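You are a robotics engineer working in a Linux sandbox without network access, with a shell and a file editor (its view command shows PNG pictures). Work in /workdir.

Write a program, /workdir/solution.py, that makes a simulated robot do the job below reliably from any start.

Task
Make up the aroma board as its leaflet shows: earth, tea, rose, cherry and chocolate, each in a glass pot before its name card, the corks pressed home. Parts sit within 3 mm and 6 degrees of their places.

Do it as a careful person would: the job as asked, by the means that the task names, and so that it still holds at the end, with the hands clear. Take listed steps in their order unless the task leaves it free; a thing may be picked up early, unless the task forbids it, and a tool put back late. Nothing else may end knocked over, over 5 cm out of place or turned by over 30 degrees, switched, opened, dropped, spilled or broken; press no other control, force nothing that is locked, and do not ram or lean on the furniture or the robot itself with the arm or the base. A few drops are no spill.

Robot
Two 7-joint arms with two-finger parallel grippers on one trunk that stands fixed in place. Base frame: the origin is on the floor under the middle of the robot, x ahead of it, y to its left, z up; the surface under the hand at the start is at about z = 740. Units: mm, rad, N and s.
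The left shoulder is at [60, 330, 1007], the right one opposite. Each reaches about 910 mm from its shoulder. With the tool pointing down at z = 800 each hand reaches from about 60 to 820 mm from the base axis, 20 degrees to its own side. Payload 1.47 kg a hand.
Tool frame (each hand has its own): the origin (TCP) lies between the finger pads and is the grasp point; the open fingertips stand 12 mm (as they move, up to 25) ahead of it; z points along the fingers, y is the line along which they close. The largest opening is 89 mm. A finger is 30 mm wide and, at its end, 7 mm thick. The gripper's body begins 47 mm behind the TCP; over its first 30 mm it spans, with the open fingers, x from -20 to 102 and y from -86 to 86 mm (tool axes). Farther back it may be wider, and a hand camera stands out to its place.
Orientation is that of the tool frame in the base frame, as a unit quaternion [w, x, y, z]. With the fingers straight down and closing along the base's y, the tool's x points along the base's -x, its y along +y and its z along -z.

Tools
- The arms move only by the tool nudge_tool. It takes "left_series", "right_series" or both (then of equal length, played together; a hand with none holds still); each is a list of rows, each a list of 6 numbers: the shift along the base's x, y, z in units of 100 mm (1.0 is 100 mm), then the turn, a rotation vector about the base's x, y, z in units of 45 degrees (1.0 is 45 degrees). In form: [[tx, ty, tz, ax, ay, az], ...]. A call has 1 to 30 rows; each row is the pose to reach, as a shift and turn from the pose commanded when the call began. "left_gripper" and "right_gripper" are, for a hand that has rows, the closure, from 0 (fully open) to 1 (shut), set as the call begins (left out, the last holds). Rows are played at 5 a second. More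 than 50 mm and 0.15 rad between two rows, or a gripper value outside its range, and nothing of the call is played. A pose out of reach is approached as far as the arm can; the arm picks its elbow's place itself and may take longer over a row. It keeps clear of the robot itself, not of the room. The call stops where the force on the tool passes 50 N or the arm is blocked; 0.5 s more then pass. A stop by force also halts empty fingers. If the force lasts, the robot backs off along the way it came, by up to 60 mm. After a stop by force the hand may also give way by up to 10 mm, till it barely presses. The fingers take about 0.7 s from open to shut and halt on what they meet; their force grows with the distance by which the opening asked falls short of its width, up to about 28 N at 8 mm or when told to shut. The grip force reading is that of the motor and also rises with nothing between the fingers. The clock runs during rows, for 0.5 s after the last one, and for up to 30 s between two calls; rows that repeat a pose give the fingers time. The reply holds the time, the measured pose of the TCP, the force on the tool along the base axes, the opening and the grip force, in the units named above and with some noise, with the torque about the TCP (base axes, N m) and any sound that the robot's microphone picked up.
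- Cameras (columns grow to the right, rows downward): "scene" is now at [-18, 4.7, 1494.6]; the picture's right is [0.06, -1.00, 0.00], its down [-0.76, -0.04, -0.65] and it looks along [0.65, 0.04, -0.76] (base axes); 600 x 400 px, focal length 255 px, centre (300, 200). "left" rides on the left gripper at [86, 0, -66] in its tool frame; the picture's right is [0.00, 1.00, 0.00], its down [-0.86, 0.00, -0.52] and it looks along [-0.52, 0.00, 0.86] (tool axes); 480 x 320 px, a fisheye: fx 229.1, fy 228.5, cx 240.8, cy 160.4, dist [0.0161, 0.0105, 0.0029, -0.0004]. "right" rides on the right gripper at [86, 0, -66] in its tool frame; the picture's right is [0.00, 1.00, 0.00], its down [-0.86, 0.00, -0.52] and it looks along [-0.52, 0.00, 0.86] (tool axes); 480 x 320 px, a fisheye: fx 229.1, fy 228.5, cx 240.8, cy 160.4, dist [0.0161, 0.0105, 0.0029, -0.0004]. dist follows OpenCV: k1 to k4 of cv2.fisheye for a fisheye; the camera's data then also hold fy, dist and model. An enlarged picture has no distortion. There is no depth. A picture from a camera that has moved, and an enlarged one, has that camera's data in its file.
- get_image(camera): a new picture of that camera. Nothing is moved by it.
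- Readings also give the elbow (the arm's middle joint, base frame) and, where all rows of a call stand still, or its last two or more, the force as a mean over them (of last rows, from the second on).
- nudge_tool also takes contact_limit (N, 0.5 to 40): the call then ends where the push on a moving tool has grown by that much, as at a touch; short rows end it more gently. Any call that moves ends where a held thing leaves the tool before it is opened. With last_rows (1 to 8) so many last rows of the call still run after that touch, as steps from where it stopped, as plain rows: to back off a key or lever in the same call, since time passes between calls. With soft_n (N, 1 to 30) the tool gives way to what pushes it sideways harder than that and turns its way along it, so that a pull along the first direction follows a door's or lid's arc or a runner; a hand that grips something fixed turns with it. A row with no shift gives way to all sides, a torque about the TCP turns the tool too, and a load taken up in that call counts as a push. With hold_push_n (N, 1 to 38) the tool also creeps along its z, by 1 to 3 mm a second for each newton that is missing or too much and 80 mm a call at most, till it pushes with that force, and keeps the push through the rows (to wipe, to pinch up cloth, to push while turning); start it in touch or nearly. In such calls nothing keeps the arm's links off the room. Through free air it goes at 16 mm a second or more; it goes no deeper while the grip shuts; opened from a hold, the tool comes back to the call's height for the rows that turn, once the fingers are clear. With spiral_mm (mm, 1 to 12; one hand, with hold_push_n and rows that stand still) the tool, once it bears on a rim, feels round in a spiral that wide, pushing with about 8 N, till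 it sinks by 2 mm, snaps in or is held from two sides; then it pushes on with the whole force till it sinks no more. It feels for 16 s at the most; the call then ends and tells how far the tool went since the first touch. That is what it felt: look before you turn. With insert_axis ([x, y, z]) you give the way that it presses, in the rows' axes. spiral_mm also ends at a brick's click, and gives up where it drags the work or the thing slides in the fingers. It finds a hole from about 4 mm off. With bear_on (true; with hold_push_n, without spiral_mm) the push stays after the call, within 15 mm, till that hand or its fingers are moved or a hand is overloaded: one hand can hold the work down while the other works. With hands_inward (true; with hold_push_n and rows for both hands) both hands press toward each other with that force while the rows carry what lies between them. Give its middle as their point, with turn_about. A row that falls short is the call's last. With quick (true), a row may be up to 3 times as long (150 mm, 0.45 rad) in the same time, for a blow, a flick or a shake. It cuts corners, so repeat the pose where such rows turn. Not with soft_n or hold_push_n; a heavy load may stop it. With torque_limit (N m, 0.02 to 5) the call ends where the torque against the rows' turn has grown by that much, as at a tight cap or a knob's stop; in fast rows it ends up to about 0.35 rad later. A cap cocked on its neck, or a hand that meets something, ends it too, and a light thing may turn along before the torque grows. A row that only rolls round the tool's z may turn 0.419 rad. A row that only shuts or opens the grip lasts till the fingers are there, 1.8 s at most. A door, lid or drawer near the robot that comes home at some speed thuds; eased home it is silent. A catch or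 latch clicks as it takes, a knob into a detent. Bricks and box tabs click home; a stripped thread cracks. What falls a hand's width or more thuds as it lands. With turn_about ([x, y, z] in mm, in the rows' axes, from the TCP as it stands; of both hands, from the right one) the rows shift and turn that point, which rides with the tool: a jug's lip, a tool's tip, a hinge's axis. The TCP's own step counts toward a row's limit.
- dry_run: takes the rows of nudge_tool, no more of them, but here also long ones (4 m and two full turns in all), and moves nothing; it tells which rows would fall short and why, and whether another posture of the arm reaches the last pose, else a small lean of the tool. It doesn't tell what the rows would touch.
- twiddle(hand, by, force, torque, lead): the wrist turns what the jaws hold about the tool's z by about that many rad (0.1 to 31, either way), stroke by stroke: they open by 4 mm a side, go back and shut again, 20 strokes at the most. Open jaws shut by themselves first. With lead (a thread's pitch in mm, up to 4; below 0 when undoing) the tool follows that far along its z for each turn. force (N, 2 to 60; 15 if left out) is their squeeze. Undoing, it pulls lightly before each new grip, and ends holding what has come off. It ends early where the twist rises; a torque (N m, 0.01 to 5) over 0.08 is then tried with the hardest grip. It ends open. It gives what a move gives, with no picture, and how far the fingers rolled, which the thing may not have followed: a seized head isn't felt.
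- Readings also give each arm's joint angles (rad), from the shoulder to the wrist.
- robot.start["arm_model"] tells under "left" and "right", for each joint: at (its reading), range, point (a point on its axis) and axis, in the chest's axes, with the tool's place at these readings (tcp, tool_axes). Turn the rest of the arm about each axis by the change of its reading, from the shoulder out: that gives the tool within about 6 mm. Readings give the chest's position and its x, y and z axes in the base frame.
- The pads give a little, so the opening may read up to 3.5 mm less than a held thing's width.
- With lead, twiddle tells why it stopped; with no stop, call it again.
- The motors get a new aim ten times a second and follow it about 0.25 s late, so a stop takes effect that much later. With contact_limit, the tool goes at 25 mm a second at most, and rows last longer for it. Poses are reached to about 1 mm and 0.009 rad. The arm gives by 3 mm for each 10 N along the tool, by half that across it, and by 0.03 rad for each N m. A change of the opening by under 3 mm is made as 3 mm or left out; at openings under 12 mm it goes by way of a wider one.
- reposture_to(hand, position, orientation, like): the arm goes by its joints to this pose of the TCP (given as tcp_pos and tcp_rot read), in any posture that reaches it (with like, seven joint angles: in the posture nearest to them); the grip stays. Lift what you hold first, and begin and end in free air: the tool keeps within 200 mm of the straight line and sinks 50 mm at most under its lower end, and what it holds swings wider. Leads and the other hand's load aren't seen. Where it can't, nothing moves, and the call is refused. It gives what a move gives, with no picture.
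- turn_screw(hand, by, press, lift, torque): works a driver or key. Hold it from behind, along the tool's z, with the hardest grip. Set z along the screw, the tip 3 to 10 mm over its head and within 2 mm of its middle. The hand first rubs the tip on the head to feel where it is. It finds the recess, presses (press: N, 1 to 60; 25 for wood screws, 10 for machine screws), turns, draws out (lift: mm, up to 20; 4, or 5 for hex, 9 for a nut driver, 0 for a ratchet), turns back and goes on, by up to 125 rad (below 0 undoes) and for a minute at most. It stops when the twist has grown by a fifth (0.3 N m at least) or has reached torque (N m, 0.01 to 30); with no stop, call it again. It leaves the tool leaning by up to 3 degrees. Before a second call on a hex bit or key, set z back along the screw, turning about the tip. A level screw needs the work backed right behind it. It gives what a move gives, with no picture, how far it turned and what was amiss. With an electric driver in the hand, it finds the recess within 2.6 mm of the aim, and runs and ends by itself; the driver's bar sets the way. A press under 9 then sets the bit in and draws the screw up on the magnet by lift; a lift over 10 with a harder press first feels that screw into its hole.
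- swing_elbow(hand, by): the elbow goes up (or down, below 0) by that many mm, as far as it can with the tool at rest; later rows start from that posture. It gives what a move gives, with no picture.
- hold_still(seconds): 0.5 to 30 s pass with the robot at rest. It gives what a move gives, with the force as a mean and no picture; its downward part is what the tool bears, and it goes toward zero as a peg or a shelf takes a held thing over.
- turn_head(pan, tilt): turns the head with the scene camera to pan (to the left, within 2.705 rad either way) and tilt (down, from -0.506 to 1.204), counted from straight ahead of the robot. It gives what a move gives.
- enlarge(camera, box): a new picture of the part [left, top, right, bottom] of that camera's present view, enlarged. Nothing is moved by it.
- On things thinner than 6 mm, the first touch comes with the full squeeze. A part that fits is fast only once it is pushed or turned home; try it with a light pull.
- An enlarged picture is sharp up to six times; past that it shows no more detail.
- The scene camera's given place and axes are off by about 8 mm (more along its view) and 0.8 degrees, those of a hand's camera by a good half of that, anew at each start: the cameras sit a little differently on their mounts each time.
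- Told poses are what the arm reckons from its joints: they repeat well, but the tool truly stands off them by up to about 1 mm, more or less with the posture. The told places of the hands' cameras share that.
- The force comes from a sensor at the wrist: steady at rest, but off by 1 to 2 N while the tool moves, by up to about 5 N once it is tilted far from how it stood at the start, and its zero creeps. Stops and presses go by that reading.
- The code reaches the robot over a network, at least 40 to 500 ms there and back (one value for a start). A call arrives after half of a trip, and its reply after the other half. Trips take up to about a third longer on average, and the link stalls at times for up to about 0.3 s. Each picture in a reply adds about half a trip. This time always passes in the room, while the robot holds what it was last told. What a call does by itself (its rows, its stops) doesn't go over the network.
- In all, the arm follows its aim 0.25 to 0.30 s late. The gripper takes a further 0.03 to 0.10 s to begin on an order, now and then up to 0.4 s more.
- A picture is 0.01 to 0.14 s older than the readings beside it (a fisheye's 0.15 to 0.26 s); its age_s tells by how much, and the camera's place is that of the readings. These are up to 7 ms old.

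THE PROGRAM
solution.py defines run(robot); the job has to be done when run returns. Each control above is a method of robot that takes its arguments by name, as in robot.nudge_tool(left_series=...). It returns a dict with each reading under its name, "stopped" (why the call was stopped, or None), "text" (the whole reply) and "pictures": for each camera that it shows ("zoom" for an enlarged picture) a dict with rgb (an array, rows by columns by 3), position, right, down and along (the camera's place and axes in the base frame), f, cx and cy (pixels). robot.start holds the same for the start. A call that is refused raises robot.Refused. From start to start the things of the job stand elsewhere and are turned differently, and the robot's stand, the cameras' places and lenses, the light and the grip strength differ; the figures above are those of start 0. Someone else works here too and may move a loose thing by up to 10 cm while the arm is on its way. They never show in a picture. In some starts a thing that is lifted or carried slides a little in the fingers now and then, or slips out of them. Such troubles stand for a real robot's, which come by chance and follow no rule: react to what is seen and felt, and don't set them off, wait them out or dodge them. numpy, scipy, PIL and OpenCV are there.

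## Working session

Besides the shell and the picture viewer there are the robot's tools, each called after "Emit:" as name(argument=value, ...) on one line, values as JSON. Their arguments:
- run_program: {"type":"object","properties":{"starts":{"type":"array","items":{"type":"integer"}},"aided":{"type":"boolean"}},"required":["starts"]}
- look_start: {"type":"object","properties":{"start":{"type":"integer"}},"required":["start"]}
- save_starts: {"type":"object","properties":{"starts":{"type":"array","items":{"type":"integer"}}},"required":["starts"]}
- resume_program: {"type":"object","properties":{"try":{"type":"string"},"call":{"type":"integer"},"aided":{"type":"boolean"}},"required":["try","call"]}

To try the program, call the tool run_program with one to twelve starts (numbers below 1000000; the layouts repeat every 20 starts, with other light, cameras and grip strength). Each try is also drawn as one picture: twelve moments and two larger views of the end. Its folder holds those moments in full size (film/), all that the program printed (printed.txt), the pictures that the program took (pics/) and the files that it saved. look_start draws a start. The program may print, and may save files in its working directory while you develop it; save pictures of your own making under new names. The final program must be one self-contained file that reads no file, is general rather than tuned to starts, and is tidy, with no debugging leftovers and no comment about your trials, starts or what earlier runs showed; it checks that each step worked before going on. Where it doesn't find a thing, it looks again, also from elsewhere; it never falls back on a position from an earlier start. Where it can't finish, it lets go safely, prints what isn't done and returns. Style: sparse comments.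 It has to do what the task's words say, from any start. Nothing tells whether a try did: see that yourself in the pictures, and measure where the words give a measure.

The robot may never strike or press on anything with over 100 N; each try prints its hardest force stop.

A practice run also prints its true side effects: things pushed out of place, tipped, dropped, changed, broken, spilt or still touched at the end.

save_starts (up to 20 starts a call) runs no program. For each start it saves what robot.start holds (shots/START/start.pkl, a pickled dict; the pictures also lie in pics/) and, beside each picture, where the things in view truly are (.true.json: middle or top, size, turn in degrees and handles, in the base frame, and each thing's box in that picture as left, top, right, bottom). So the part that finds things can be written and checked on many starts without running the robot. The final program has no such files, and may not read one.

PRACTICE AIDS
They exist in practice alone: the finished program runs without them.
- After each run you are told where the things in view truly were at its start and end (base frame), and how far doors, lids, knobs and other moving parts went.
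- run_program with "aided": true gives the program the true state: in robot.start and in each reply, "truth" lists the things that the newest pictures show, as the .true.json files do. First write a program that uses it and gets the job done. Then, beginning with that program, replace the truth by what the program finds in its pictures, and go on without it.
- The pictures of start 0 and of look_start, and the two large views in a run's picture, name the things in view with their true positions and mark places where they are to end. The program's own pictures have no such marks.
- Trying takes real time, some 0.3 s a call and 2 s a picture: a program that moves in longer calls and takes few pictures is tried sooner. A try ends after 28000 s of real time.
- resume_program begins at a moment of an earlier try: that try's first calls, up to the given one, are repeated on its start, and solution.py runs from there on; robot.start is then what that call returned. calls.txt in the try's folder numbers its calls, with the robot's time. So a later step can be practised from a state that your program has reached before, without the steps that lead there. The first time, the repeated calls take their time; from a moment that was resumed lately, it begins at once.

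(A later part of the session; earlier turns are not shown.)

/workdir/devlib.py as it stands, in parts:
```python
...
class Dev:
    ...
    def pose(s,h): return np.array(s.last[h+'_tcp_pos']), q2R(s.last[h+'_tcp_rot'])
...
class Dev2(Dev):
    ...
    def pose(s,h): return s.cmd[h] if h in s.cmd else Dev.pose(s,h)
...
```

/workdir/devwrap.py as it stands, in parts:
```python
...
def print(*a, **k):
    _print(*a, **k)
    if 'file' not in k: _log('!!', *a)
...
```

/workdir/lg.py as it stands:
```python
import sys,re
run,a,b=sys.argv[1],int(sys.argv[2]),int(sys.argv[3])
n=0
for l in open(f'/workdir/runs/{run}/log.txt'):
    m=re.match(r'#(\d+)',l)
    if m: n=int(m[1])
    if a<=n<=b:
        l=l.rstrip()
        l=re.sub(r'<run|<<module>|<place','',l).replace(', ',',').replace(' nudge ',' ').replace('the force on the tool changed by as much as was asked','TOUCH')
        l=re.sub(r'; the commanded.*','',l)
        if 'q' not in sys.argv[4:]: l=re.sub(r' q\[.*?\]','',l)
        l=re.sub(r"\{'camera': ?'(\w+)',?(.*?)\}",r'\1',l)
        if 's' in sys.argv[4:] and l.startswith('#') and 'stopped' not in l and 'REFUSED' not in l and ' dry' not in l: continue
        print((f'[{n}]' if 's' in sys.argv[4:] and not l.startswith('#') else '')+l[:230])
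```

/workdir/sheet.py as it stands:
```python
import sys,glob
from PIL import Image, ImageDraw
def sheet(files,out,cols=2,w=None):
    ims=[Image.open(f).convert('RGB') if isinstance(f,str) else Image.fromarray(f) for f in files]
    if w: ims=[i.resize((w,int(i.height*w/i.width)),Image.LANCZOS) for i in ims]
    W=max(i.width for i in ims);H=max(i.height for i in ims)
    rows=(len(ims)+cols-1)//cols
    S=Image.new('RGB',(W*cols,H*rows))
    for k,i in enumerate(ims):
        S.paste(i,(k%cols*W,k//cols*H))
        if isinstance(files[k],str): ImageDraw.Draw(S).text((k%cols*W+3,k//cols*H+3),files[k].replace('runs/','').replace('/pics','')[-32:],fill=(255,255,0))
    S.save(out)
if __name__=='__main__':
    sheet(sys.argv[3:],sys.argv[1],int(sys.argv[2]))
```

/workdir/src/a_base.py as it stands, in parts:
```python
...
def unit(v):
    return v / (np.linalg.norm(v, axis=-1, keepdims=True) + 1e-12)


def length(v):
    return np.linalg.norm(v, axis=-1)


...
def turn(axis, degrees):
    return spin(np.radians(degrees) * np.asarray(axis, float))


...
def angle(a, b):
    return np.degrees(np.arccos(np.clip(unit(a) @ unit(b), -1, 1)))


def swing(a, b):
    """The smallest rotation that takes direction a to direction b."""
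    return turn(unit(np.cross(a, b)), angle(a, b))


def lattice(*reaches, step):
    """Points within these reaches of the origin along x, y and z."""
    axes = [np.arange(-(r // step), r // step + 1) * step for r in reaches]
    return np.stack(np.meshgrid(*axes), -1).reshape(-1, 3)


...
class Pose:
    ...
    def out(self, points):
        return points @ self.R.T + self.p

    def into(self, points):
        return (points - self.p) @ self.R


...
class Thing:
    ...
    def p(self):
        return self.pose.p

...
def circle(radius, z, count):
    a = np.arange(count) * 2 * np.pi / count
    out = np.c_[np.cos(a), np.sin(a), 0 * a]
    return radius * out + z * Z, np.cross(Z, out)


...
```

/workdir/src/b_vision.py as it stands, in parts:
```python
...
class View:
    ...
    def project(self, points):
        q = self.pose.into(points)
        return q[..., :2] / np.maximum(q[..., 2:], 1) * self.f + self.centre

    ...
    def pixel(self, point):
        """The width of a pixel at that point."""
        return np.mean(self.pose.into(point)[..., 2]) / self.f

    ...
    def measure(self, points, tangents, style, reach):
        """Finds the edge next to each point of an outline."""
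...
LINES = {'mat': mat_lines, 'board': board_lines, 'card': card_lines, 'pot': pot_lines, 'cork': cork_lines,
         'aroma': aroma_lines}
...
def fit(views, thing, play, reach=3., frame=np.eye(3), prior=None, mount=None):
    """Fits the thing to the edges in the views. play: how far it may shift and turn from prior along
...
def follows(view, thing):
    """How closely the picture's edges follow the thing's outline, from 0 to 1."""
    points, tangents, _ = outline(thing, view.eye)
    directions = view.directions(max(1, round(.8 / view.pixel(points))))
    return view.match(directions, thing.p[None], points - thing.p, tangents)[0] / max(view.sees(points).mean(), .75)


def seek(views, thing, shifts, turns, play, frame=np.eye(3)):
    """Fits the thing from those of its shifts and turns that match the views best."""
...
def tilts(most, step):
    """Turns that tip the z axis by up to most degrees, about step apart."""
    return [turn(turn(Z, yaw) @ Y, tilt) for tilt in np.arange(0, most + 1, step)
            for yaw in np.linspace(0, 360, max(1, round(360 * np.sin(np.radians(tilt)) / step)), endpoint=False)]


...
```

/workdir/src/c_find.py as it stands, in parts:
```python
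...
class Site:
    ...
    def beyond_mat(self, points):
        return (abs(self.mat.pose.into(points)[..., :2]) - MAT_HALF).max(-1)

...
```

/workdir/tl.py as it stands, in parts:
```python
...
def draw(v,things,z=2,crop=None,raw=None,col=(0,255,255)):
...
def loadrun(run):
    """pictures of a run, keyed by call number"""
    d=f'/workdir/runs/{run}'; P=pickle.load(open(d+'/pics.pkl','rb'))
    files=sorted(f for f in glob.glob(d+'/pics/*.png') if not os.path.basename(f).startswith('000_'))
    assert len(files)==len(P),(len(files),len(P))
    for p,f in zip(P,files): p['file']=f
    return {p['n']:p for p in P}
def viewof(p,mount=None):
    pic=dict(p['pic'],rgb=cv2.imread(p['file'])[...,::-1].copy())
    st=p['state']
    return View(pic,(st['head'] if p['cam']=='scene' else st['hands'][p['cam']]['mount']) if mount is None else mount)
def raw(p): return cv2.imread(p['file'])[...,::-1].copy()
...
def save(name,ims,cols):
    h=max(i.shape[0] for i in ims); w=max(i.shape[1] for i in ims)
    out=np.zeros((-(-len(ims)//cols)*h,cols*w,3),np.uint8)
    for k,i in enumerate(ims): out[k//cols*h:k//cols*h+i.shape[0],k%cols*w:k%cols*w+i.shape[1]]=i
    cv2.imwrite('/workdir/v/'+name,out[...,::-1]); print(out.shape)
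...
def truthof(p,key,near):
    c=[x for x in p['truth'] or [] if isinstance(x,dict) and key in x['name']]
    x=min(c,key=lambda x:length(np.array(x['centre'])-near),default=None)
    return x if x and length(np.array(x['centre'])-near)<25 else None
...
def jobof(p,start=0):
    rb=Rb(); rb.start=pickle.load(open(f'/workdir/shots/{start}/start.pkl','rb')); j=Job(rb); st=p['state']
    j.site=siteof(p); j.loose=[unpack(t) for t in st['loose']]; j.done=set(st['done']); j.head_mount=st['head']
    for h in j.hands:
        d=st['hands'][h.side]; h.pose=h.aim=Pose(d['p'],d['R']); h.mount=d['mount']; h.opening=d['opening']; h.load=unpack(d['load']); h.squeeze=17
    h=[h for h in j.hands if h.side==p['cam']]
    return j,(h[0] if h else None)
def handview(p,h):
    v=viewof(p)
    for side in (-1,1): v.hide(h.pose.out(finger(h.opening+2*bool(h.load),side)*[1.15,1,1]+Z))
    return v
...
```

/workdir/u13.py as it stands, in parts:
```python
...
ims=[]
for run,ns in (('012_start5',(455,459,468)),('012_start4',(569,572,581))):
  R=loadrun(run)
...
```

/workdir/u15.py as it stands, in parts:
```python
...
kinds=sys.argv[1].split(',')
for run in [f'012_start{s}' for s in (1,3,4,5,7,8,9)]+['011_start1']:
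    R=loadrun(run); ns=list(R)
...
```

```bash
cd /workdir && python lg.py 012_start1 30 135 | cut -c1-200
```

```text
#30 t47.9 r move<travel<calibrate [582.1,-115.6,880.3] e[0.5,-0.1,0.3] F[0.1,-0.3,-0.7] w88.9/0.1
#31 pic right look<calibrate<prepare
#33 t51.9 r move<travel<calibrate [624.2,-149.0,921.4] e[-0.4,-0.2,0.1] F[0.1,-0.2,-0.2] w88.9/0.1
#34 pic right look<calibrate<prepare
#36 t54.8 r move<travel<calibrate [566.3,-36.1,868.9] e[-0.0,-0.2,0.2] F[0.0,-1.2,-0.4] w88.9/0.0
#37 pic right look<calibrate<prepare
#39 t57.8 r move<travel<calibrate [492.8,0.8,897.8] e[0.2,0.2,0.0] F[0.0,-1.8,-0.9] w88.9/0.0
#40 pic right look<calibrate<prepare
#41 t59.7 r rise<travel<calibrate [492.6,0.1,979.8] e[0.0,-0.5,-0.2] F[-0.1,-1.7,-0.7] w88.9/0.0
#42 t64.6 r repos reposture<travel<calibrate<prepare [593.2,-206.9,980.2] e[-0.2,-0.3,0.2] F[0.0,-1.5,0.1] w88.9/0.1
#43 t66.3 r move<travel<calibrate [593.3,-206.6,868.2] e[-0.1,0.0,-0.5] F[0.2,-1.5,-0.1] w88.9/0.1
#44 pic right look<calibrate<prepare
  * calibrate [-4.2,-1.7,6.2] [-0.25,-0.11,0.28] board@[609.8,0.0,777.8] rot[0.0,-0.0,0.3] s0.92 q0.00
#45 t69.2 r rise<park<prepare [593.2,-206.0,969.8] e[-0.2,0.6,-0.2] F[0.1,-1.2,-0.2] w88.9/0.1
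#46 t71.7 r repos reposture<park<prepare [519.7,-520.3,1059.9] e[-0.3,-0.3,-0.1] F[0.2,0.5,0.2] w88.9/0.1
#47 pic scene head_view<survey
#48 pic scene head_view<survey
#49 pic scene head_view<survey
  * keep_best
      card:chocolate@[753.6,80.2,790.5] rot[-0.0,0.1,3.8] s0.82 q1.00
      card:earth@[755.0,0.8,790.4] rot[0.2,0.1,-0.1] s0.84 q0.95
      card:cherry@[755.2,-79.2,790.4] rot[-0.6,0.1,-1.3] s0.88 q0.90
      card:tea@[755.3,-159.3,790.6] rot[-1.0,0.4,-2.5] s0.96 q0.84
      card:rose@[749.7,159.5,790.1] rot[-0.1,-0.2,0.5] s0.98 q0.72
      pot@[518.9,308.0,776.2] rot[-0.1,0.6,0.0] s1.00 q1.00
      pot@[546.1,238.1,776.1] rot[-0.2,0.8,-0.0] s1.00 q0.99
      pot@[531.8,404.4,772.7] rot[-13.4,14.7,88.6] s1.00 q0.80
      pot@[749.1,359.5,776.1] rot[0.0,0.8,0.0] s0.98 q0.71
      pot@[767.9,280.4,776.3] rot[-0.4,0.4,0.0] s0.92 q0.62
      aroma:tea@[441.9,24.4,751.9] rot[0.0,-0.0,0.0] s1.00 q0.90 k1.11
      aroma:earth@[444.1,-188.9,751.9] rot[-0.0,-0.0,0.0] s1.00 q0.87 k1.06
      aroma:chocolate@[451.5,254.0,751.8] rot[-0.0,0.0,-0.0] s0.94 q0.83 k1.07
      aroma:cherry@[485.5,-224.7,761.8] rot[0.0,0.0,-0.0] s1.00 q0.76 k0.96
      aroma:rose@[454.3,70.5,751.9] rot[-0.0,-0.0,-0.0] s1.00 q0.70 k1.07
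      cork@[544.4,-286.1,762.4] rot[0.1,0.2,0.0] s1.00 q1.01
      cork@[629.4,-254.8,762.1] rot[0.0,0.2,0.0] s1.00 q1.00
      cork@[637.8,-352.7,762.1] rot[0.5,0.0,0.0] s1.00 q0.96
      cork@[762.2,-266.4,762.2] rot[0.1,0.2,0.0] s0.93 q0.88
      cork@[541.9,-371.0,762.1] rot[0.5,0.3,-0.0] s0.98 q0.87
  * choose ==== card 0 card:earth@[755.0,0.8,790.4] rot[0.2,0.1,-0.1] s0.84 q0.95 left cost0.8 aside=False
#51 t81.9 l move<travel<spot [645.6,30.6,873.6] e[0.1,0.5,0.0] F[0.0,0.1,0.0] w88.9/0.1
#52 pic left look<spot<fetch
  * spot card:earth@[753.8,1.4,791.5] rot[0.0,1.2,-11.1] s0.79 q0.82 TRUE d[-2.2,1.4,1.5] tilt0 yaw-90.0
#53 t85.6 l rise<travel<fetch [645.6,29.9,979.5] e[0.1,-0.2,-0.5] F[0.0,0.2,0.3] w88.9/0.1
#54 t87.9 l repos reposture<travel<fetch [754.6,1.0,979.7] e[-0.2,-0.4,-0.3] F[0.0,-0.1,0.4] w88.9/0.1
#55 t89.4 l move<travel<fetch [754.5,0.8,887.0] e[-0.3,-0.6,-0.2] F[0.1,0.1,-0.1] w76.0/0.0
#56 pic left look<confirm<fetch
!! earth card: the card has moved
  * choose ==== card 0 card:earth@[753.8,1.4,791.5] rot[0.0,1.2,-11.1] s0.79 q0.82 left cost1.2 aside=False
#58 t92.1 l move<travel<spot [644.1,30.5,874.2] e[-0.2,-0.3,-0.4] F[-0.1,0.0,0.4] w88.9/0.0
#59 pic left look<spot<fetch
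  * spot card:earth@[750.7,2.0,789.5] rot[0.0,-0.3,0.4] s0.84 q0.76 TRUE d[-5.3,2.0,-0.5] tilt0 yaw-90.0
#61 t95.4 l move<travel<fetch [750.4,1.3,885.4] e[-0.3,-0.7,0.2] F[-0.1,0.2,0.3] w76.0/0.0
#62 pic left look<confirm<fetch
  * confirm card:earth@[753.7,0.8,784.2] rot[0.4,1.3,0.1] s0.84 q0.76 TRUE d[-2.3,0.8,-5.8] tilt0 yaw-90.0
#63 t97.2 l move<fetch [754.7,-0.1,859.6] e[-0.0,-0.4,-0.3] F[0.1,0.1,0.4] w64.1/0.1
#64 t100.0 l feel<fetch [754.5,0.0,821.7] e[-0.2,-0.6,-0.2] F[0.0,0.1,0.0] w64.1/0.0
#65 t101.6 l set_opening<grip<fetch [754.5,0.0,822.1] e[-0.2,-0.6,0.2] F[-0.2,0.1,0.3] w50.0/18.6
#66 t103.4 l move<fetch [754.7,-0.2,841.3] e[-0.0,-0.6,-0.6] F[0.2,0.3,-0.1] w50.0/19.2
  * fetch cost0.9 width50.0 head0 load card:earth@[-21.7,0.0,31.0] rot[171.7,-0.0,54.1] s0.84 q0.76
#68 t105.1 l move<travel<deliver [754.4,0.0,872.1] e[-0.3,-0.4,-0.6] F[0.2,-0.2,-0.1] w50.0/18.4
#69 t107.6 l move<travel<deliver [664.0,144.3,872.7] e[-0.2,0.0,-1.0] F[0.1,0.0,0.1] w50.0/18.2
#70 pic left look<deliver
  * check_load card:earth@[-16.2,0.1,27.2] rot[172.0,-0.1,52.8] s0.93 q0.76 TRUE d[0.3,0.1,0.1] tilt1 yaw-90.0
  * find_seat [664.5,143.9,801.1] board@[610.2,-0.4,777.1] rot[0.0,-0.0,0.3] s0.83 q0.00
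#71 t109.4 l move<hover<insert<deliver [662.7,143.8,873.7] e[0.1,-0.2,0.0] F[0.1,-0.1,-0.2] w50.0/18.4
#72 pic left look<hover<insert<deliver
  * check_load card:earth@[-16.4,0.4,27.4] rot[171.7,0.3,53.5] s0.98 q0.76 TRUE d[-0.5,-0.7,-0.2] tilt1 yaw-90.0
#73 t111.7 l move<settle<insert<deliver [661.9,144.0,852.7] e[-0.5,-0.2,-0.3] F[-0.1,0.1,0.3] w50.0/19.1
#74 t114.0 l feel<insert<deliver [662.3,143.6,833.8] e[-0.1,-0.6,5.8] F[0.0,0.1,0.3] w50.0/18.6 stopped in row 7 (left hand): TOUCH
#75 t115.6 l set_opening<let_go<deliver [662.3,143.6,833.8] e[-0.1,-0.6,-0.1] F[-0.3,0.2,0.4] w58.0/0.0
#76 t116.9 l move<let_go<deliver [662.1,143.8,874.1] e[-0.3,-0.4,0.2] F[0.0,-0.2,0.0] w58.0/0.1
#77 pic left look<inspect
  * inspect card:earth@[664.3,143.4,801.6] rot[0.1,0.1,0.3] s0.93 q0.00 off[-0.1,-0.5,0.5] TRUE d[-0.7,-0.6,-0.4] tilt0 yaw-90.0
  * choose ==== card 1 card:tea@[755.3,-159.3,790.6] rot[-1.0,0.4,-2.5] s0.96 q0.84 right cost3.4 aside=False
#78 t119.1 l rise<park<travel<spot [661.8,143.8,970.3] e[-0.6,-0.4,0.3] F[-0.1,-0.2,0.1] w58.0/0.1
#79 t121.2 l repos reposture<park<travel<spot [519.0,520.6,1059.1] e[-1.0,0.6,-0.9] F[-0.2,-0.3,-0.5] w58.0/0.1
#81 t125.1 r move<travel<spot [642.7,-159.2,874.0] e[0.7,0.1,0.2] F[-0.6,-1.4,-0.4] w88.9/0.0
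#82 pic right look<spot<fetch
  * spot card:tea@[755.9,-160.5,789.7] rot[-0.8,0.2,-0.7] s0.95 q1.02 TRUE d[-0.1,-0.5,-0.3] tilt0 yaw-90.0
#83 t128.1 r rise<travel<fetch [642.1,-159.6,980.2] e[0.1,-0.3,0.2] F[-0.7,-1.4,-0.5] w88.9/0.0
#84 t130.6 r repos reposture<travel<fetch [755.9,-159.3,979.4] e[-0.3,-0.1,-0.6] F[-0.2,-0.4,-0.5] w88.9/0.0
#85 t132.2 r move<travel<fetch [756.2,-159.2,884.7] e[-0.0,-0.0,-0.6] F[-0.1,-0.6,-0.4] w76.0/0.1
#86 pic right look<confirm<fetch
  * confirm card:tea@[756.6,-159.9,789.7] rot[0.0,-0.0,0.3] s0.95 q1.02 TRUE d[0.6,0.1,-0.3] tilt0 yaw-90.0
#87 t133.9 r move<fetch [756.5,-160.1,865.2] e[-0.3,-0.1,-0.1] F[0.0,-0.7,-0.4] w64.1/0.0
#88 t136.8 r feel<fetch [756.9,-160.4,827.3] e[0.1,-0.5,-0.0] F[-0.1,-0.6,-0.3] w64.1/0.0
#89 t138.3 r set_opening<grip<fetch [756.9,-160.4,827.7] e[0.1,-0.5,0.4] F[0.0,-0.9,-0.2] w50.0/18.0
#90 t140.1 r move<fetch [756.9,-160.1,847.3] e[0.1,-0.1,-0.0] F[0.0,-0.4,-0.7] w50.0/18.3
  * fetch cost3.1 width50.0 head0 load card:tea@[-19.3,0.0,32.8] rot[173.9,-0.0,46.6] s0.95 q1.02
#92 t141.8 r move<travel<deliver [756.5,-160.2,872.5] e[-0.3,-0.2,0.3] F[0.2,-0.5,-0.8] w50.0/18.5
#93 t143.2 r move<travel<deliver [712.4,-159.7,872.3] e[-0.5,0.5,0.1] F[0.1,-0.5,-0.4] w50.0/18.5
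#94 t146.1 r move<travel<deliver [664.6,71.9,873.3] e[-0.6,0.0,0.1] F[-0.2,-0.5,-0.5] w50.0/18.1
#95 pic right look<deliver
  * check_load card:tea@[-18.2,0.2,32.5] rot[-173.6,0.6,-47.1] s1.00 q1.02 TRUE d[1.1,-0.2,1.0] tilt0 yaw-90.0
  * find_seat [665.6,71.7,802.2] board@[611.0,-0.6,778.2] rot[0.0,-0.0,0.3] s0.79 q0.00
#96 t147.8 r move<hover<insert<deliver [664.8,71.4,873.1] e[-0.1,-0.5,-0.1] F[0.1,-0.4,-0.5] w50.0/17.9
#97 pic right look<hover<insert<deliver
  * check_load card:tea@[-17.9,-0.2,31.9] rot[-173.5,0.0,-47.3] s1.00 q1.02 TRUE d[1.5,-0.4,0.5] tilt0 yaw-90.0
#98 t149.8 r move<settle<insert<deliver [664.8,71.6,858.6] e[-0.1,-0.0,-0.2] F[0.3,-0.5,-0.6] w50.0/18.7
#99 t152.1 r feel<insert<deliver [665.3,71.6,839.6] e[0.4,-0.0,5.8] F[-0.1,-0.5,0.2] w50.0/18.8 stopped in row 7 (right hand): TOUCH
#100 t153.7 r set_opening<let_go<deliver [665.3,71.5,839.6] e[0.4,-0.1,0.1] F[-0.1,-0.5,-0.1] w58.0/0.1
#101 t155.1 r move<let_go<deliver [664.8,71.3,879.2] e[-0.1,-0.3,-0.3] F[0.1,-0.4,-0.4] w58.0/0.1
#102 pic right look<inspect
  * inspect card:tea@[665.9,71.8,802.6] rot[0.2,0.3,0.4] s0.96 q0.00 off[0.3,0.1,0.4] TRUE d[0.9,-0.2,0.6] tilt0 yaw-90.0
  * choose ==== card 2 card:rose@[749.7,159.5,790.1] rot[-0.1,-0.2,0.5] s0.98 q0.72 left cost2.8 aside=False
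#103 t157.3 r rise<park<travel<spot [664.4,72.0,970.1] e[-0.5,0.4,0.1] F[-0.1,-0.7,-0.3] w58.0/0.1
#104 t160.2 r repos reposture<park<travel<spot [521.2,-519.5,1059.9] e[1.2,0.5,-0.1] F[0.0,0.0,-0.1] w58.0/0.0
#106 t164.8 l move<travel<spot [636.2,159.7,872.6] e[-0.1,0.2,-0.6] F[0.0,0.2,0.0] w88.9/0.1
#107 pic left look<spot<fetch
  * spot card:rose@[754.7,160.2,790.1] rot[-0.1,-0.3,-0.0] s1.00 q1.01 TRUE d[-1.3,0.2,0.1] tilt0 yaw-90.0
#108 t167.6 l rise<travel<fetch [636.2,160.5,980.5] e[-0.1,1.0,0.5] F[-0.2,0.2,0.1] w88.9/0.0
#109 t170.0 l repos reposture<travel<fetch [754.4,161.0,979.8] e[-0.2,0.7,-0.2] F[-0.4,0.1,-0.1] w88.9/0.0
#110 t171.6 l move<travel<fetch [754.8,160.6,885.6] e[0.2,0.3,-0.1] F[-0.2,0.0,-0.2] w76.0/0.1
#111 pic left look<confirm<fetch
  * confirm card:rose@[755.5,159.9,790.6] rot[-0.0,0.1,0.3] s1.00 q1.01 TRUE d[-0.5,-0.1,0.6] tilt0 yaw-90.0
#112 t173.2 l move<fetch [755.6,160.8,866.3] e[-0.2,0.9,0.1] F[-0.1,-0.1,-0.2] w64.1/0.1
#113 t176.0 l feel<fetch [755.5,160.3,828.4] e[-0.3,0.4,0.2] F[-0.2,0.2,0.1] w64.1/0.0
#114 t177.7 l set_opening<grip<fetch [755.7,160.3,828.5] e[-0.1,0.4,0.3] F[0.1,-0.1,-0.2] w50.0/18.1
#115 t179.6 l move<fetch [756.0,160.6,848.1] e[0.2,0.7,-0.1] F[0.0,0.2,-0.4] w50.0/18.4
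  * fetch cost2.8 width50.0 head0 load card:rose@[-19.1,0.0,32.8] rot[173.9,-0.0,46.6] s1.00 q1.01
#117 t181.3 l move<travel<deliver [755.5,160.3,872.9] e[-0.3,0.4,-0.3] F[-0.1,0.0,-0.1] w50.0/18.1
#118 t183.4 l move<travel<deliver [711.8,159.9,872.8] e[-0.2,0.2,-0.4] F[-0.1,0.1,-0.1] w50.0/19.0
#119 t185.9 l move<travel<deliver [713.1,-0.4,873.4] e[0.3,-0.3,0.2] F[-0.4,0.2,0.0] w50.0/18.2
#120 t187.3 l move<travel<deliver [666.5,-0.2,873.7] e[0.4,0.1,-0.5] F[-0.2,-0.2,0.0] w50.0/18.2
#121 pic left look<deliver
  * check_load card:rose@[-19.0,0.1,33.5] rot[173.5,0.2,47.4] s0.97 q1.01 TRUE d[-0.3,-0.2,0.2] tilt0 yaw-90.0
  * find_seat [664.2,-0.2,800.8] board@[609.2,-0.5,776.8] rot[0.0,-0.0,0.3] s0.87 q0.00
#122 t188.9 l move<hover<insert<deliver [663.2,-0.4,874.5] e[-0.3,-0.2,0.3] F[-0.2,0.0,-0.4] w50.0/18.4
#123 pic left look<hover<insert<deliver
  * check_load card:rose@[-18.8,0.0,33.6] rot[173.4,0.7,47.4] s0.98 q1.01 TRUE d[0.1,-0.3,0.0] tilt1 yaw-90.0
#124 t190.9 l move<settle<insert<deliver [663.2,-0.2,859.4] e[-0.1,0.1,0.1] F[-0.1,0.3,-0.2] w50.0/18.2
#125 t193.2 l feel<insert<deliver [663.8,-0.4,840.5] e[0.5,-0.1,6.2] F[0.0,0.2,0.4] w50.0/17.8 stopped in row 7 (left hand): TOUCH
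#126 t195.0 l set_opening<let_go<deliver [663.8,-0.4,840.6] e[0.5,-0.1,0.0] F[-0.1,0.1,0.1] w58.0/0.1
#127 t196.4 l move<let_go<deliver [663.6,0.1,880.6] e[0.3,0.4,0.0] F[-0.2,0.2,-0.1] w58.0/0.1
#128 pic left look<inspect
  * inspect card:rose@[664.6,-0.3,800.8] rot[0.0,0.0,0.5] s1.00 q0.00 off[0.3,-0.0,-0.1] TRUE d[-0.4,-0.3,-1.2] tilt0 yaw-90.0
  * choose ==== card 3 card:cherry@[755.2,-79.2,790.4] rot[-0.6,0.1,-1.3] s0.88 q0.90 right cost2.9 aside=False
#129 t198.5 l rise<park<travel<spot [663.3,-0.0,969.4] e[-0.0,0.3,-0.6] F[-0.2,0.1,-0.1] w58.0/0.0
#130 t201.4 l repos reposture<park<travel<spot [520.5,519.5,1060.0] e[0.5,-0.5,0.0] F[-0.2,0.1,0.1] w58.0/0.0
#132 t206.5 r move<travel<spot [642.6,-78.8,873.2] e[0.8,0.4,-0.4] F[-0.4,-1.4,-0.3] w88.9/0.1
#133 pic right look<spot<fetch
  * spot card:cherry@[756.0,-80.5,789.1] rot[-0.2,0.1,-0.3] s0.91 q1.03 TRUE d[0.0,-0.5,-0.9] tilt0 yaw-90.0
#135 t209.7 r move<travel<fetch [756.4,-80.8,884.5] e[0.1,-0.6,-0.3] F[0.1,-0.8,-0.6] w76.0/0.0
```

```bash
cd /workdir && grep -h -o 'stopped in row.*' runs/012_start*/log.txt | sed 's/row [0-9]*/row N/; s/(left hand)\|(right hand)//' | sort | uniq -c | sort -rn | head; cat > w1.py <<'E'
from tl import *
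ims=[]
for run,b in (('012_start4',573),('012_start7',537)):
    R=loadrun(run); ns=list(R); a=ns[ns.index(b)-1]
    j,h=jobof(R[b]); g=j.loose[-1]
    print(g.p,angle(g.axis,Z),[ (x['centre'],x['tilt'],x['yaw']) for x in R[b]['truth'] if isinstance(x,dict) and 'cork' in x['name']])
    for n in (a,b):
        v=viewof(R[n]); u=v.project(g.p); r=45/v.pixel(g.p)
        ims.append(cv2.resize(cv2.getRectSubPix(raw(R[n]),(int(2*r),int(2*r)),(float(u[0]),float(u[1]))),(600,600),interpolation=cv2.INTER_CUBIC))
save('a.png',ims,2)
E
python w1.py
```

```text
    241 stopped in row N : the force on the tool changed by as much as was asked; the commanded pose now lies on the row's line 
    131 stopped in row N : the force on the tool changed by as much as was asked; the commanded pose now lies on the row's lin 
      9 stopped in row N : the held thing left the tool; the commanded pose is now the measured one 
      4 stopped in row N : the held thing left the tool
      4 stopped in row N : the force on the tool changed by as much as was asked
[469.61 -98.18 750.83] 0.00011459665254114654 [([472.0, -100.0, 760.0], 37, 166.0)]
[ 719.85 -293.95  751.13] 0.00011459665254114654 [([611.0, 244.0, 816.0], 0, 75.0)]
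(1200, 1200, 3)
```

View /workdir/v/a.png

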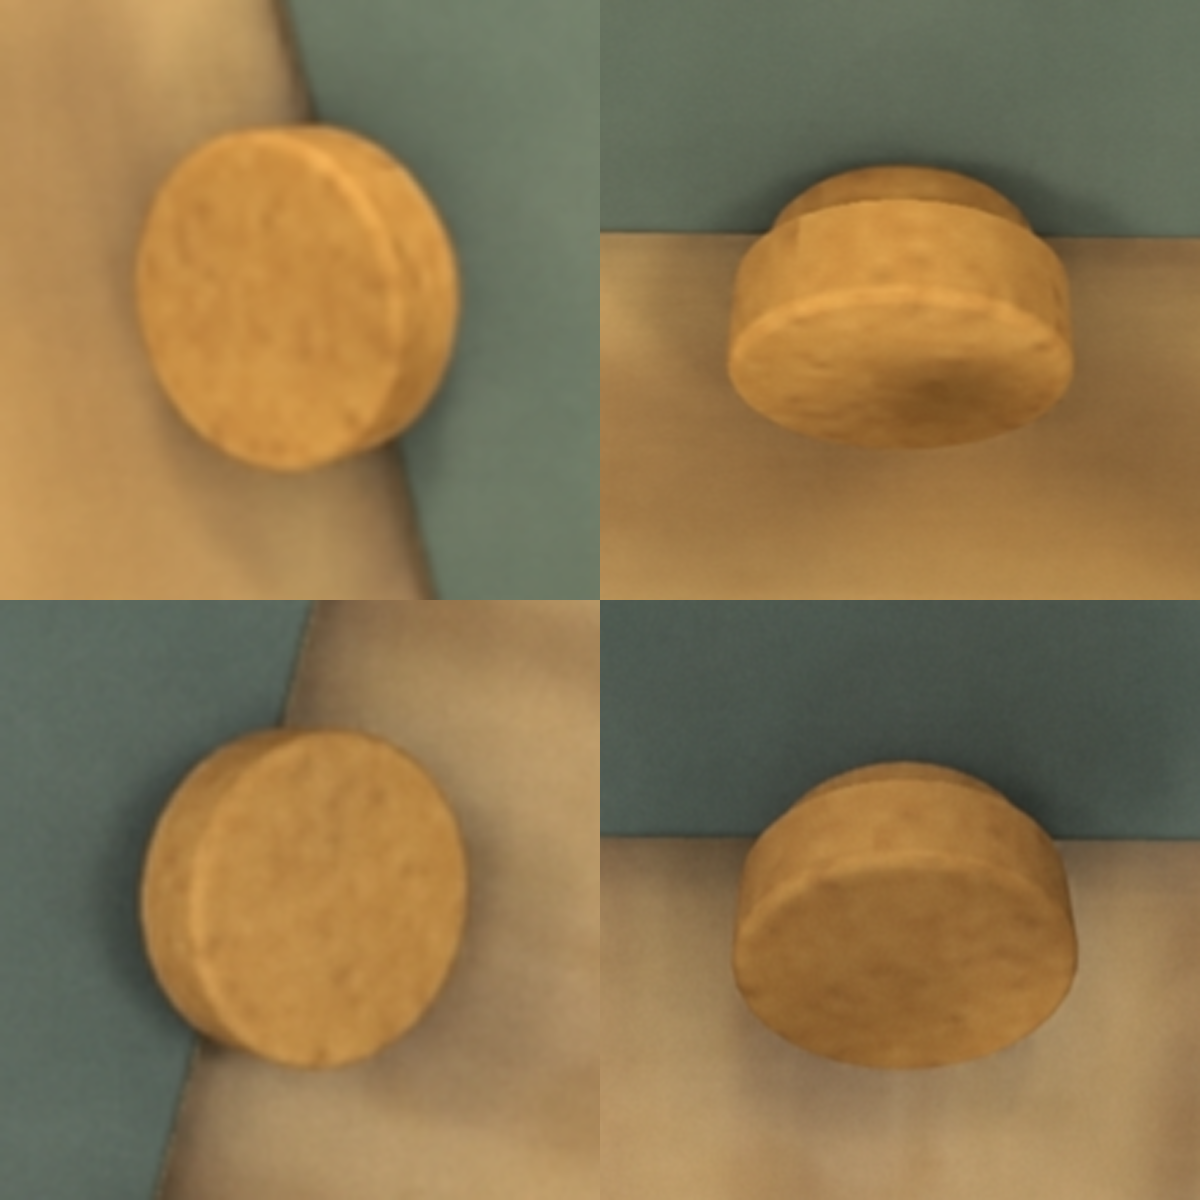

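```bash
cd /workdir && cat > w2.py <<'E'
from tl import *
import tl
ims=[]
for run,b in (('012_start4',573),('012_start7',537)):
    R=loadrun(run); ns=list(R); a=ns[ns.index(b)-1]
    j,h=jobof(R[b]); g=j.loose[-1]
    views=[handview(R[a],jobof(R[a])[1]),handview(R[b],h)]
    for pr in (19,18):
        tl.PLUG_RADIUS=pr
        t0=time.time()
        for vs in (views[:1],views):
            t=seek(vs,g,lattice(12,12,12,step=2),[g.pose.R@t@g.pose.R.T for t in tilts(40,8)],[8,8,5,10,10,10])
            print(run,pr,len(vs),t.p,angle(t.axis,Z),t.support,[follows(v,t) for v in views],time.time()-t0)
        if pr==19: ims+= [draw(v,[t],3,1.5,raw(R[n])) for v,n in zip(views,(a,b))]
save('a.png',ims,2)
E
python w2.py
```

```text
012_start4 19 1 [467.28 -97.8  754.26] 14.492937600721286 0.8541666666666666 [np.float64(0.8918735384941101), np.float64(0.5755931735038757)] 0.36115193367004395
012_start4 19 2 [472.36 -98.35 758.37] 34.846933469104464 0.7333333333333333 [np.float64(0.8595385551452637), np.float64(0.8083074688911438)] 1.106388807296753
012_start4 18 1 [467.28 -97.8  754.26] 14.492937600721286 0.8541666666666666 [np.float64(0.8918735384941101), np.float64(0.5755931735038757)] 0.3074522018432617
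012_start4 18 2 [472.34 -98.34 758.33] 34.83108610501979 0.7666666666666667 [np.float64(0.8576817512512207), np.float64(0.8113327026367188)] 0.974109411239624
012_start7 19 1 [ 719.88 -293.53  752.48] 2.4944529599908285 0.8333333333333334 [np.float64(0.8567336201667786), np.float64(0.7898421287536621)] 0.34276700019836426
012_start7 19 2 [ 720.83 -292.48  751.76] 6.583754600696258 0.587910645902279 [np.float64(0.8044093251228333), np.float64(0.6845242977142334)] 1.0237066745758057
012_start7 18 1 [ 719.88 -293.53  752.48] 2.4944529599908285 0.8333333333333334 [np.float64(0.8567336201667786), np.float64(0.7898421287536621)] 0.33890771865844727
012_start7 18 2 [ 720.83 -292.48  751.76] 6.583754600696258 0.587910645902279 [np.float64(0.8044093251228333), np.float64(0.6845242977142334)] 0.9975035190582275
(880, 880, 3)
```

View /workdir/v/a.png

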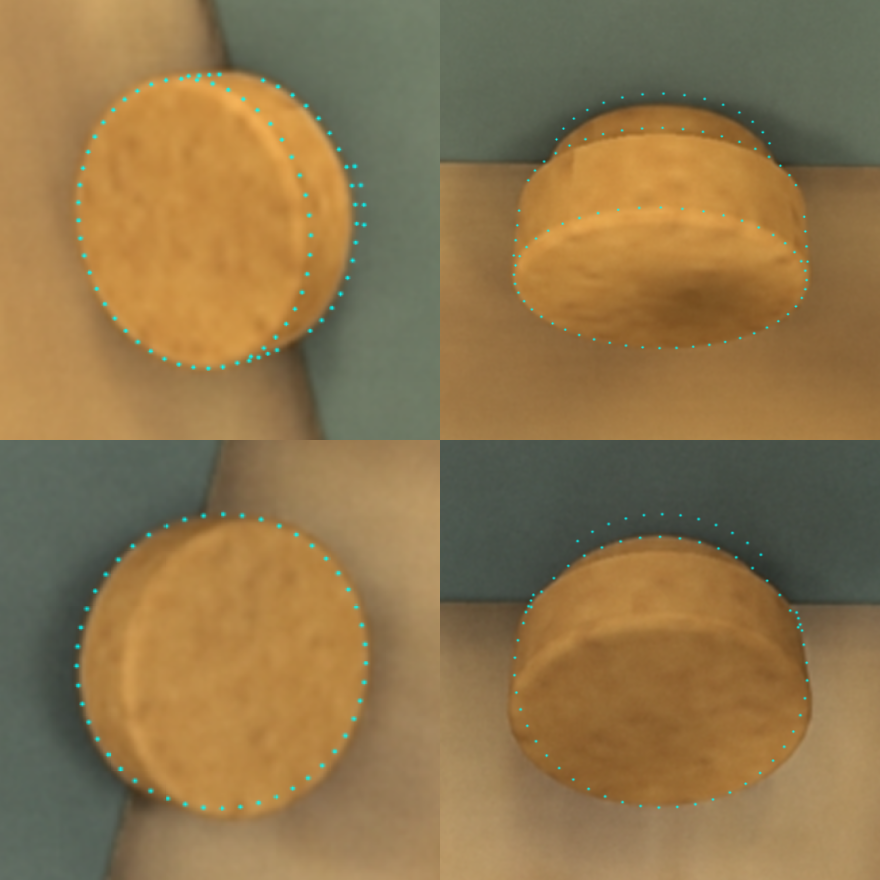

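```bash
cd /workdir && cat > w3.py <<'E'
from tl import *
import tl
from scipy.optimize import minimize
# cork views with known height/tilt
data=[]
for run in [f'012_start{s}' for s in (1,3,4,5,7,8,9)]:
    R=loadrun(run); ns=list(R)
    for a,b in zip(ns,ns[1:]):
        if not ('spot' in R[a]['who'] and 'confirm' in R[b]['who']): continue
        j,h=jobof(R[b]); g=j.loose[-1]
        if g.kind!='cork': continue
        views=[handview(R[a],jobof(R[a])[1]),handview(R[b],h)]
        t=seek(views,g,lattice(12,12,12,step=2),[g.pose.R@t@g.pose.R.T for t in tilts(40,8)],[8,8,5,10,10,10])
        tr=truthof(R[b],'cork',t.p)
        m=j.site.beyond_mat(t.p)
        if tr: z,tilt=tr['centre'][2],tr['tilt']
        elif abs(m)>25: z,tilt=(752 if m>0 else 762),0
        else: print(run,b,'edge',round(m,1),t.p,round(angle(t.axis,Z))); continue
        if abs(m)<25: print(run,b,'edge',round(m,1),t.p,round(angle(t.axis,Z)),'true',z,tilt)
        ax=Z if tilt==0 else turn(unit(np.cross(Z,t.axis)),tilt)@Z
        top=t.pose.out(10*Z); p=top-10*ax; p[2]=z
        data.append((views,replace(t,pose=Pose(p,swing(Z,ax))),tilt))
print(len(data))
P=None
def lines(eye):
    rt,zt,rn,zn,rp,zp=P; r=23.5
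    for radius, z, outward, count in ((rt, zt, 1, 48), (rn, zn, -1, 48), (rp, zp, -1, 36)):
        points, tangents = circle(radius, z, count)
        ray = unit(eye - points)
        shown = (outward * ray[:, 2] > 0) | ((ray * np.cross(tangents, Z)).sum(1) > .12)
        if z < zn < eye[2]:
            shown &= length((points + ray * (zn - z) / ray[:, 2:])[:, :2]) > r + 1
        yield points[shown], tangents[shown], 0, 0
LINES['cork']=lines
P=np.array([23.15,11,23.15,-2,18.5,-11.])
for it in range(4):
    A=[];B=[]
    for k,(views,t,tilt) in enumerate(data):
        t=fit(views,t,[5,5,.4,.5,.5,.5],2,prior=t.pose); data[k]=(views,t,tilt) if it==0 else data[k]
        for v in views:
            eye=t.pose.into(v.eye)
            for c,(pts,tan,_,_) in enumerate(lines(eye)):
                if len(pts)<2: continue
                W=t.pose.out(pts); n,o,w,seen=v.measure(W,tan@t.pose.R.T,np.zeros((len(pts),3)),1.8)
                nl=n@t.pose.R; J=np.zeros((len(pts),6)); J[:,2*c]=(nl*unit(pts*[1,1,0])).sum(1); J[:,2*c+1]=nl[:,2]
                A.append(J*w[:,None]); B.append(o*w)
    A=np.vstack(A);B=np.concatenate(B); d=np.linalg.solve(A.T@A+np.eye(6),A.T@B); P=P+d; print(P,(abs(A)>0).sum(0))
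E
python w3.py
```

```text
012_start1 596 edge -14.8 [ 542.05 -370.88  762.09] 1
012_start3 590 edge -2.5 [ 658.51 -382.51  760.84] 1
012_start3 629 edge 16.8 [ 568.48 -401.66  754.34] 15
012_start3 655 edge 15.4 [ 463.93 -178.57  755.72] 4 true 757.0 19
012_start4 540 edge 14.6 [ 750.12 -347.8   756.14] 19
012_start4 573 edge 5.4 [472.36 -98.35 758.37] 35 true 760.0 37
012_start5 458 edge 8.1 [ 470.53 -232.7   756.26] 26 true 759.0 28
012_start7 537 edge 7.4 [ 720.83 -292.48  751.76] 7
012_start7 572 edge -12.1 [ 797.49 -176.27  760.96] 1
012_start7 606 edge 21.7 [ 569.04 -306.52  750.89] 0
012_start8 507 edge -0.5 [ 693.83 -283.24  761.1 ] 1
012_start9 593 edge -14.8 [ 641.42 -569.09  761.61] 1
27
[ 23.19  11.06  23.27  -1.76  18.07 -11.05] [2586 2586  326  326   20   20]
[ 23.18  11.06  23.34  -1.4   18.13 -10.91] [2588 2588  321  321   18   18]
[ 23.17  11.09  23.39  -1.17  17.96 -10.86] [2587 2587  322  322   20   20]
[ 23.16  11.16  23.41  -0.99  17.98 -10.71] [2587 2587  319  319   20   20]
```

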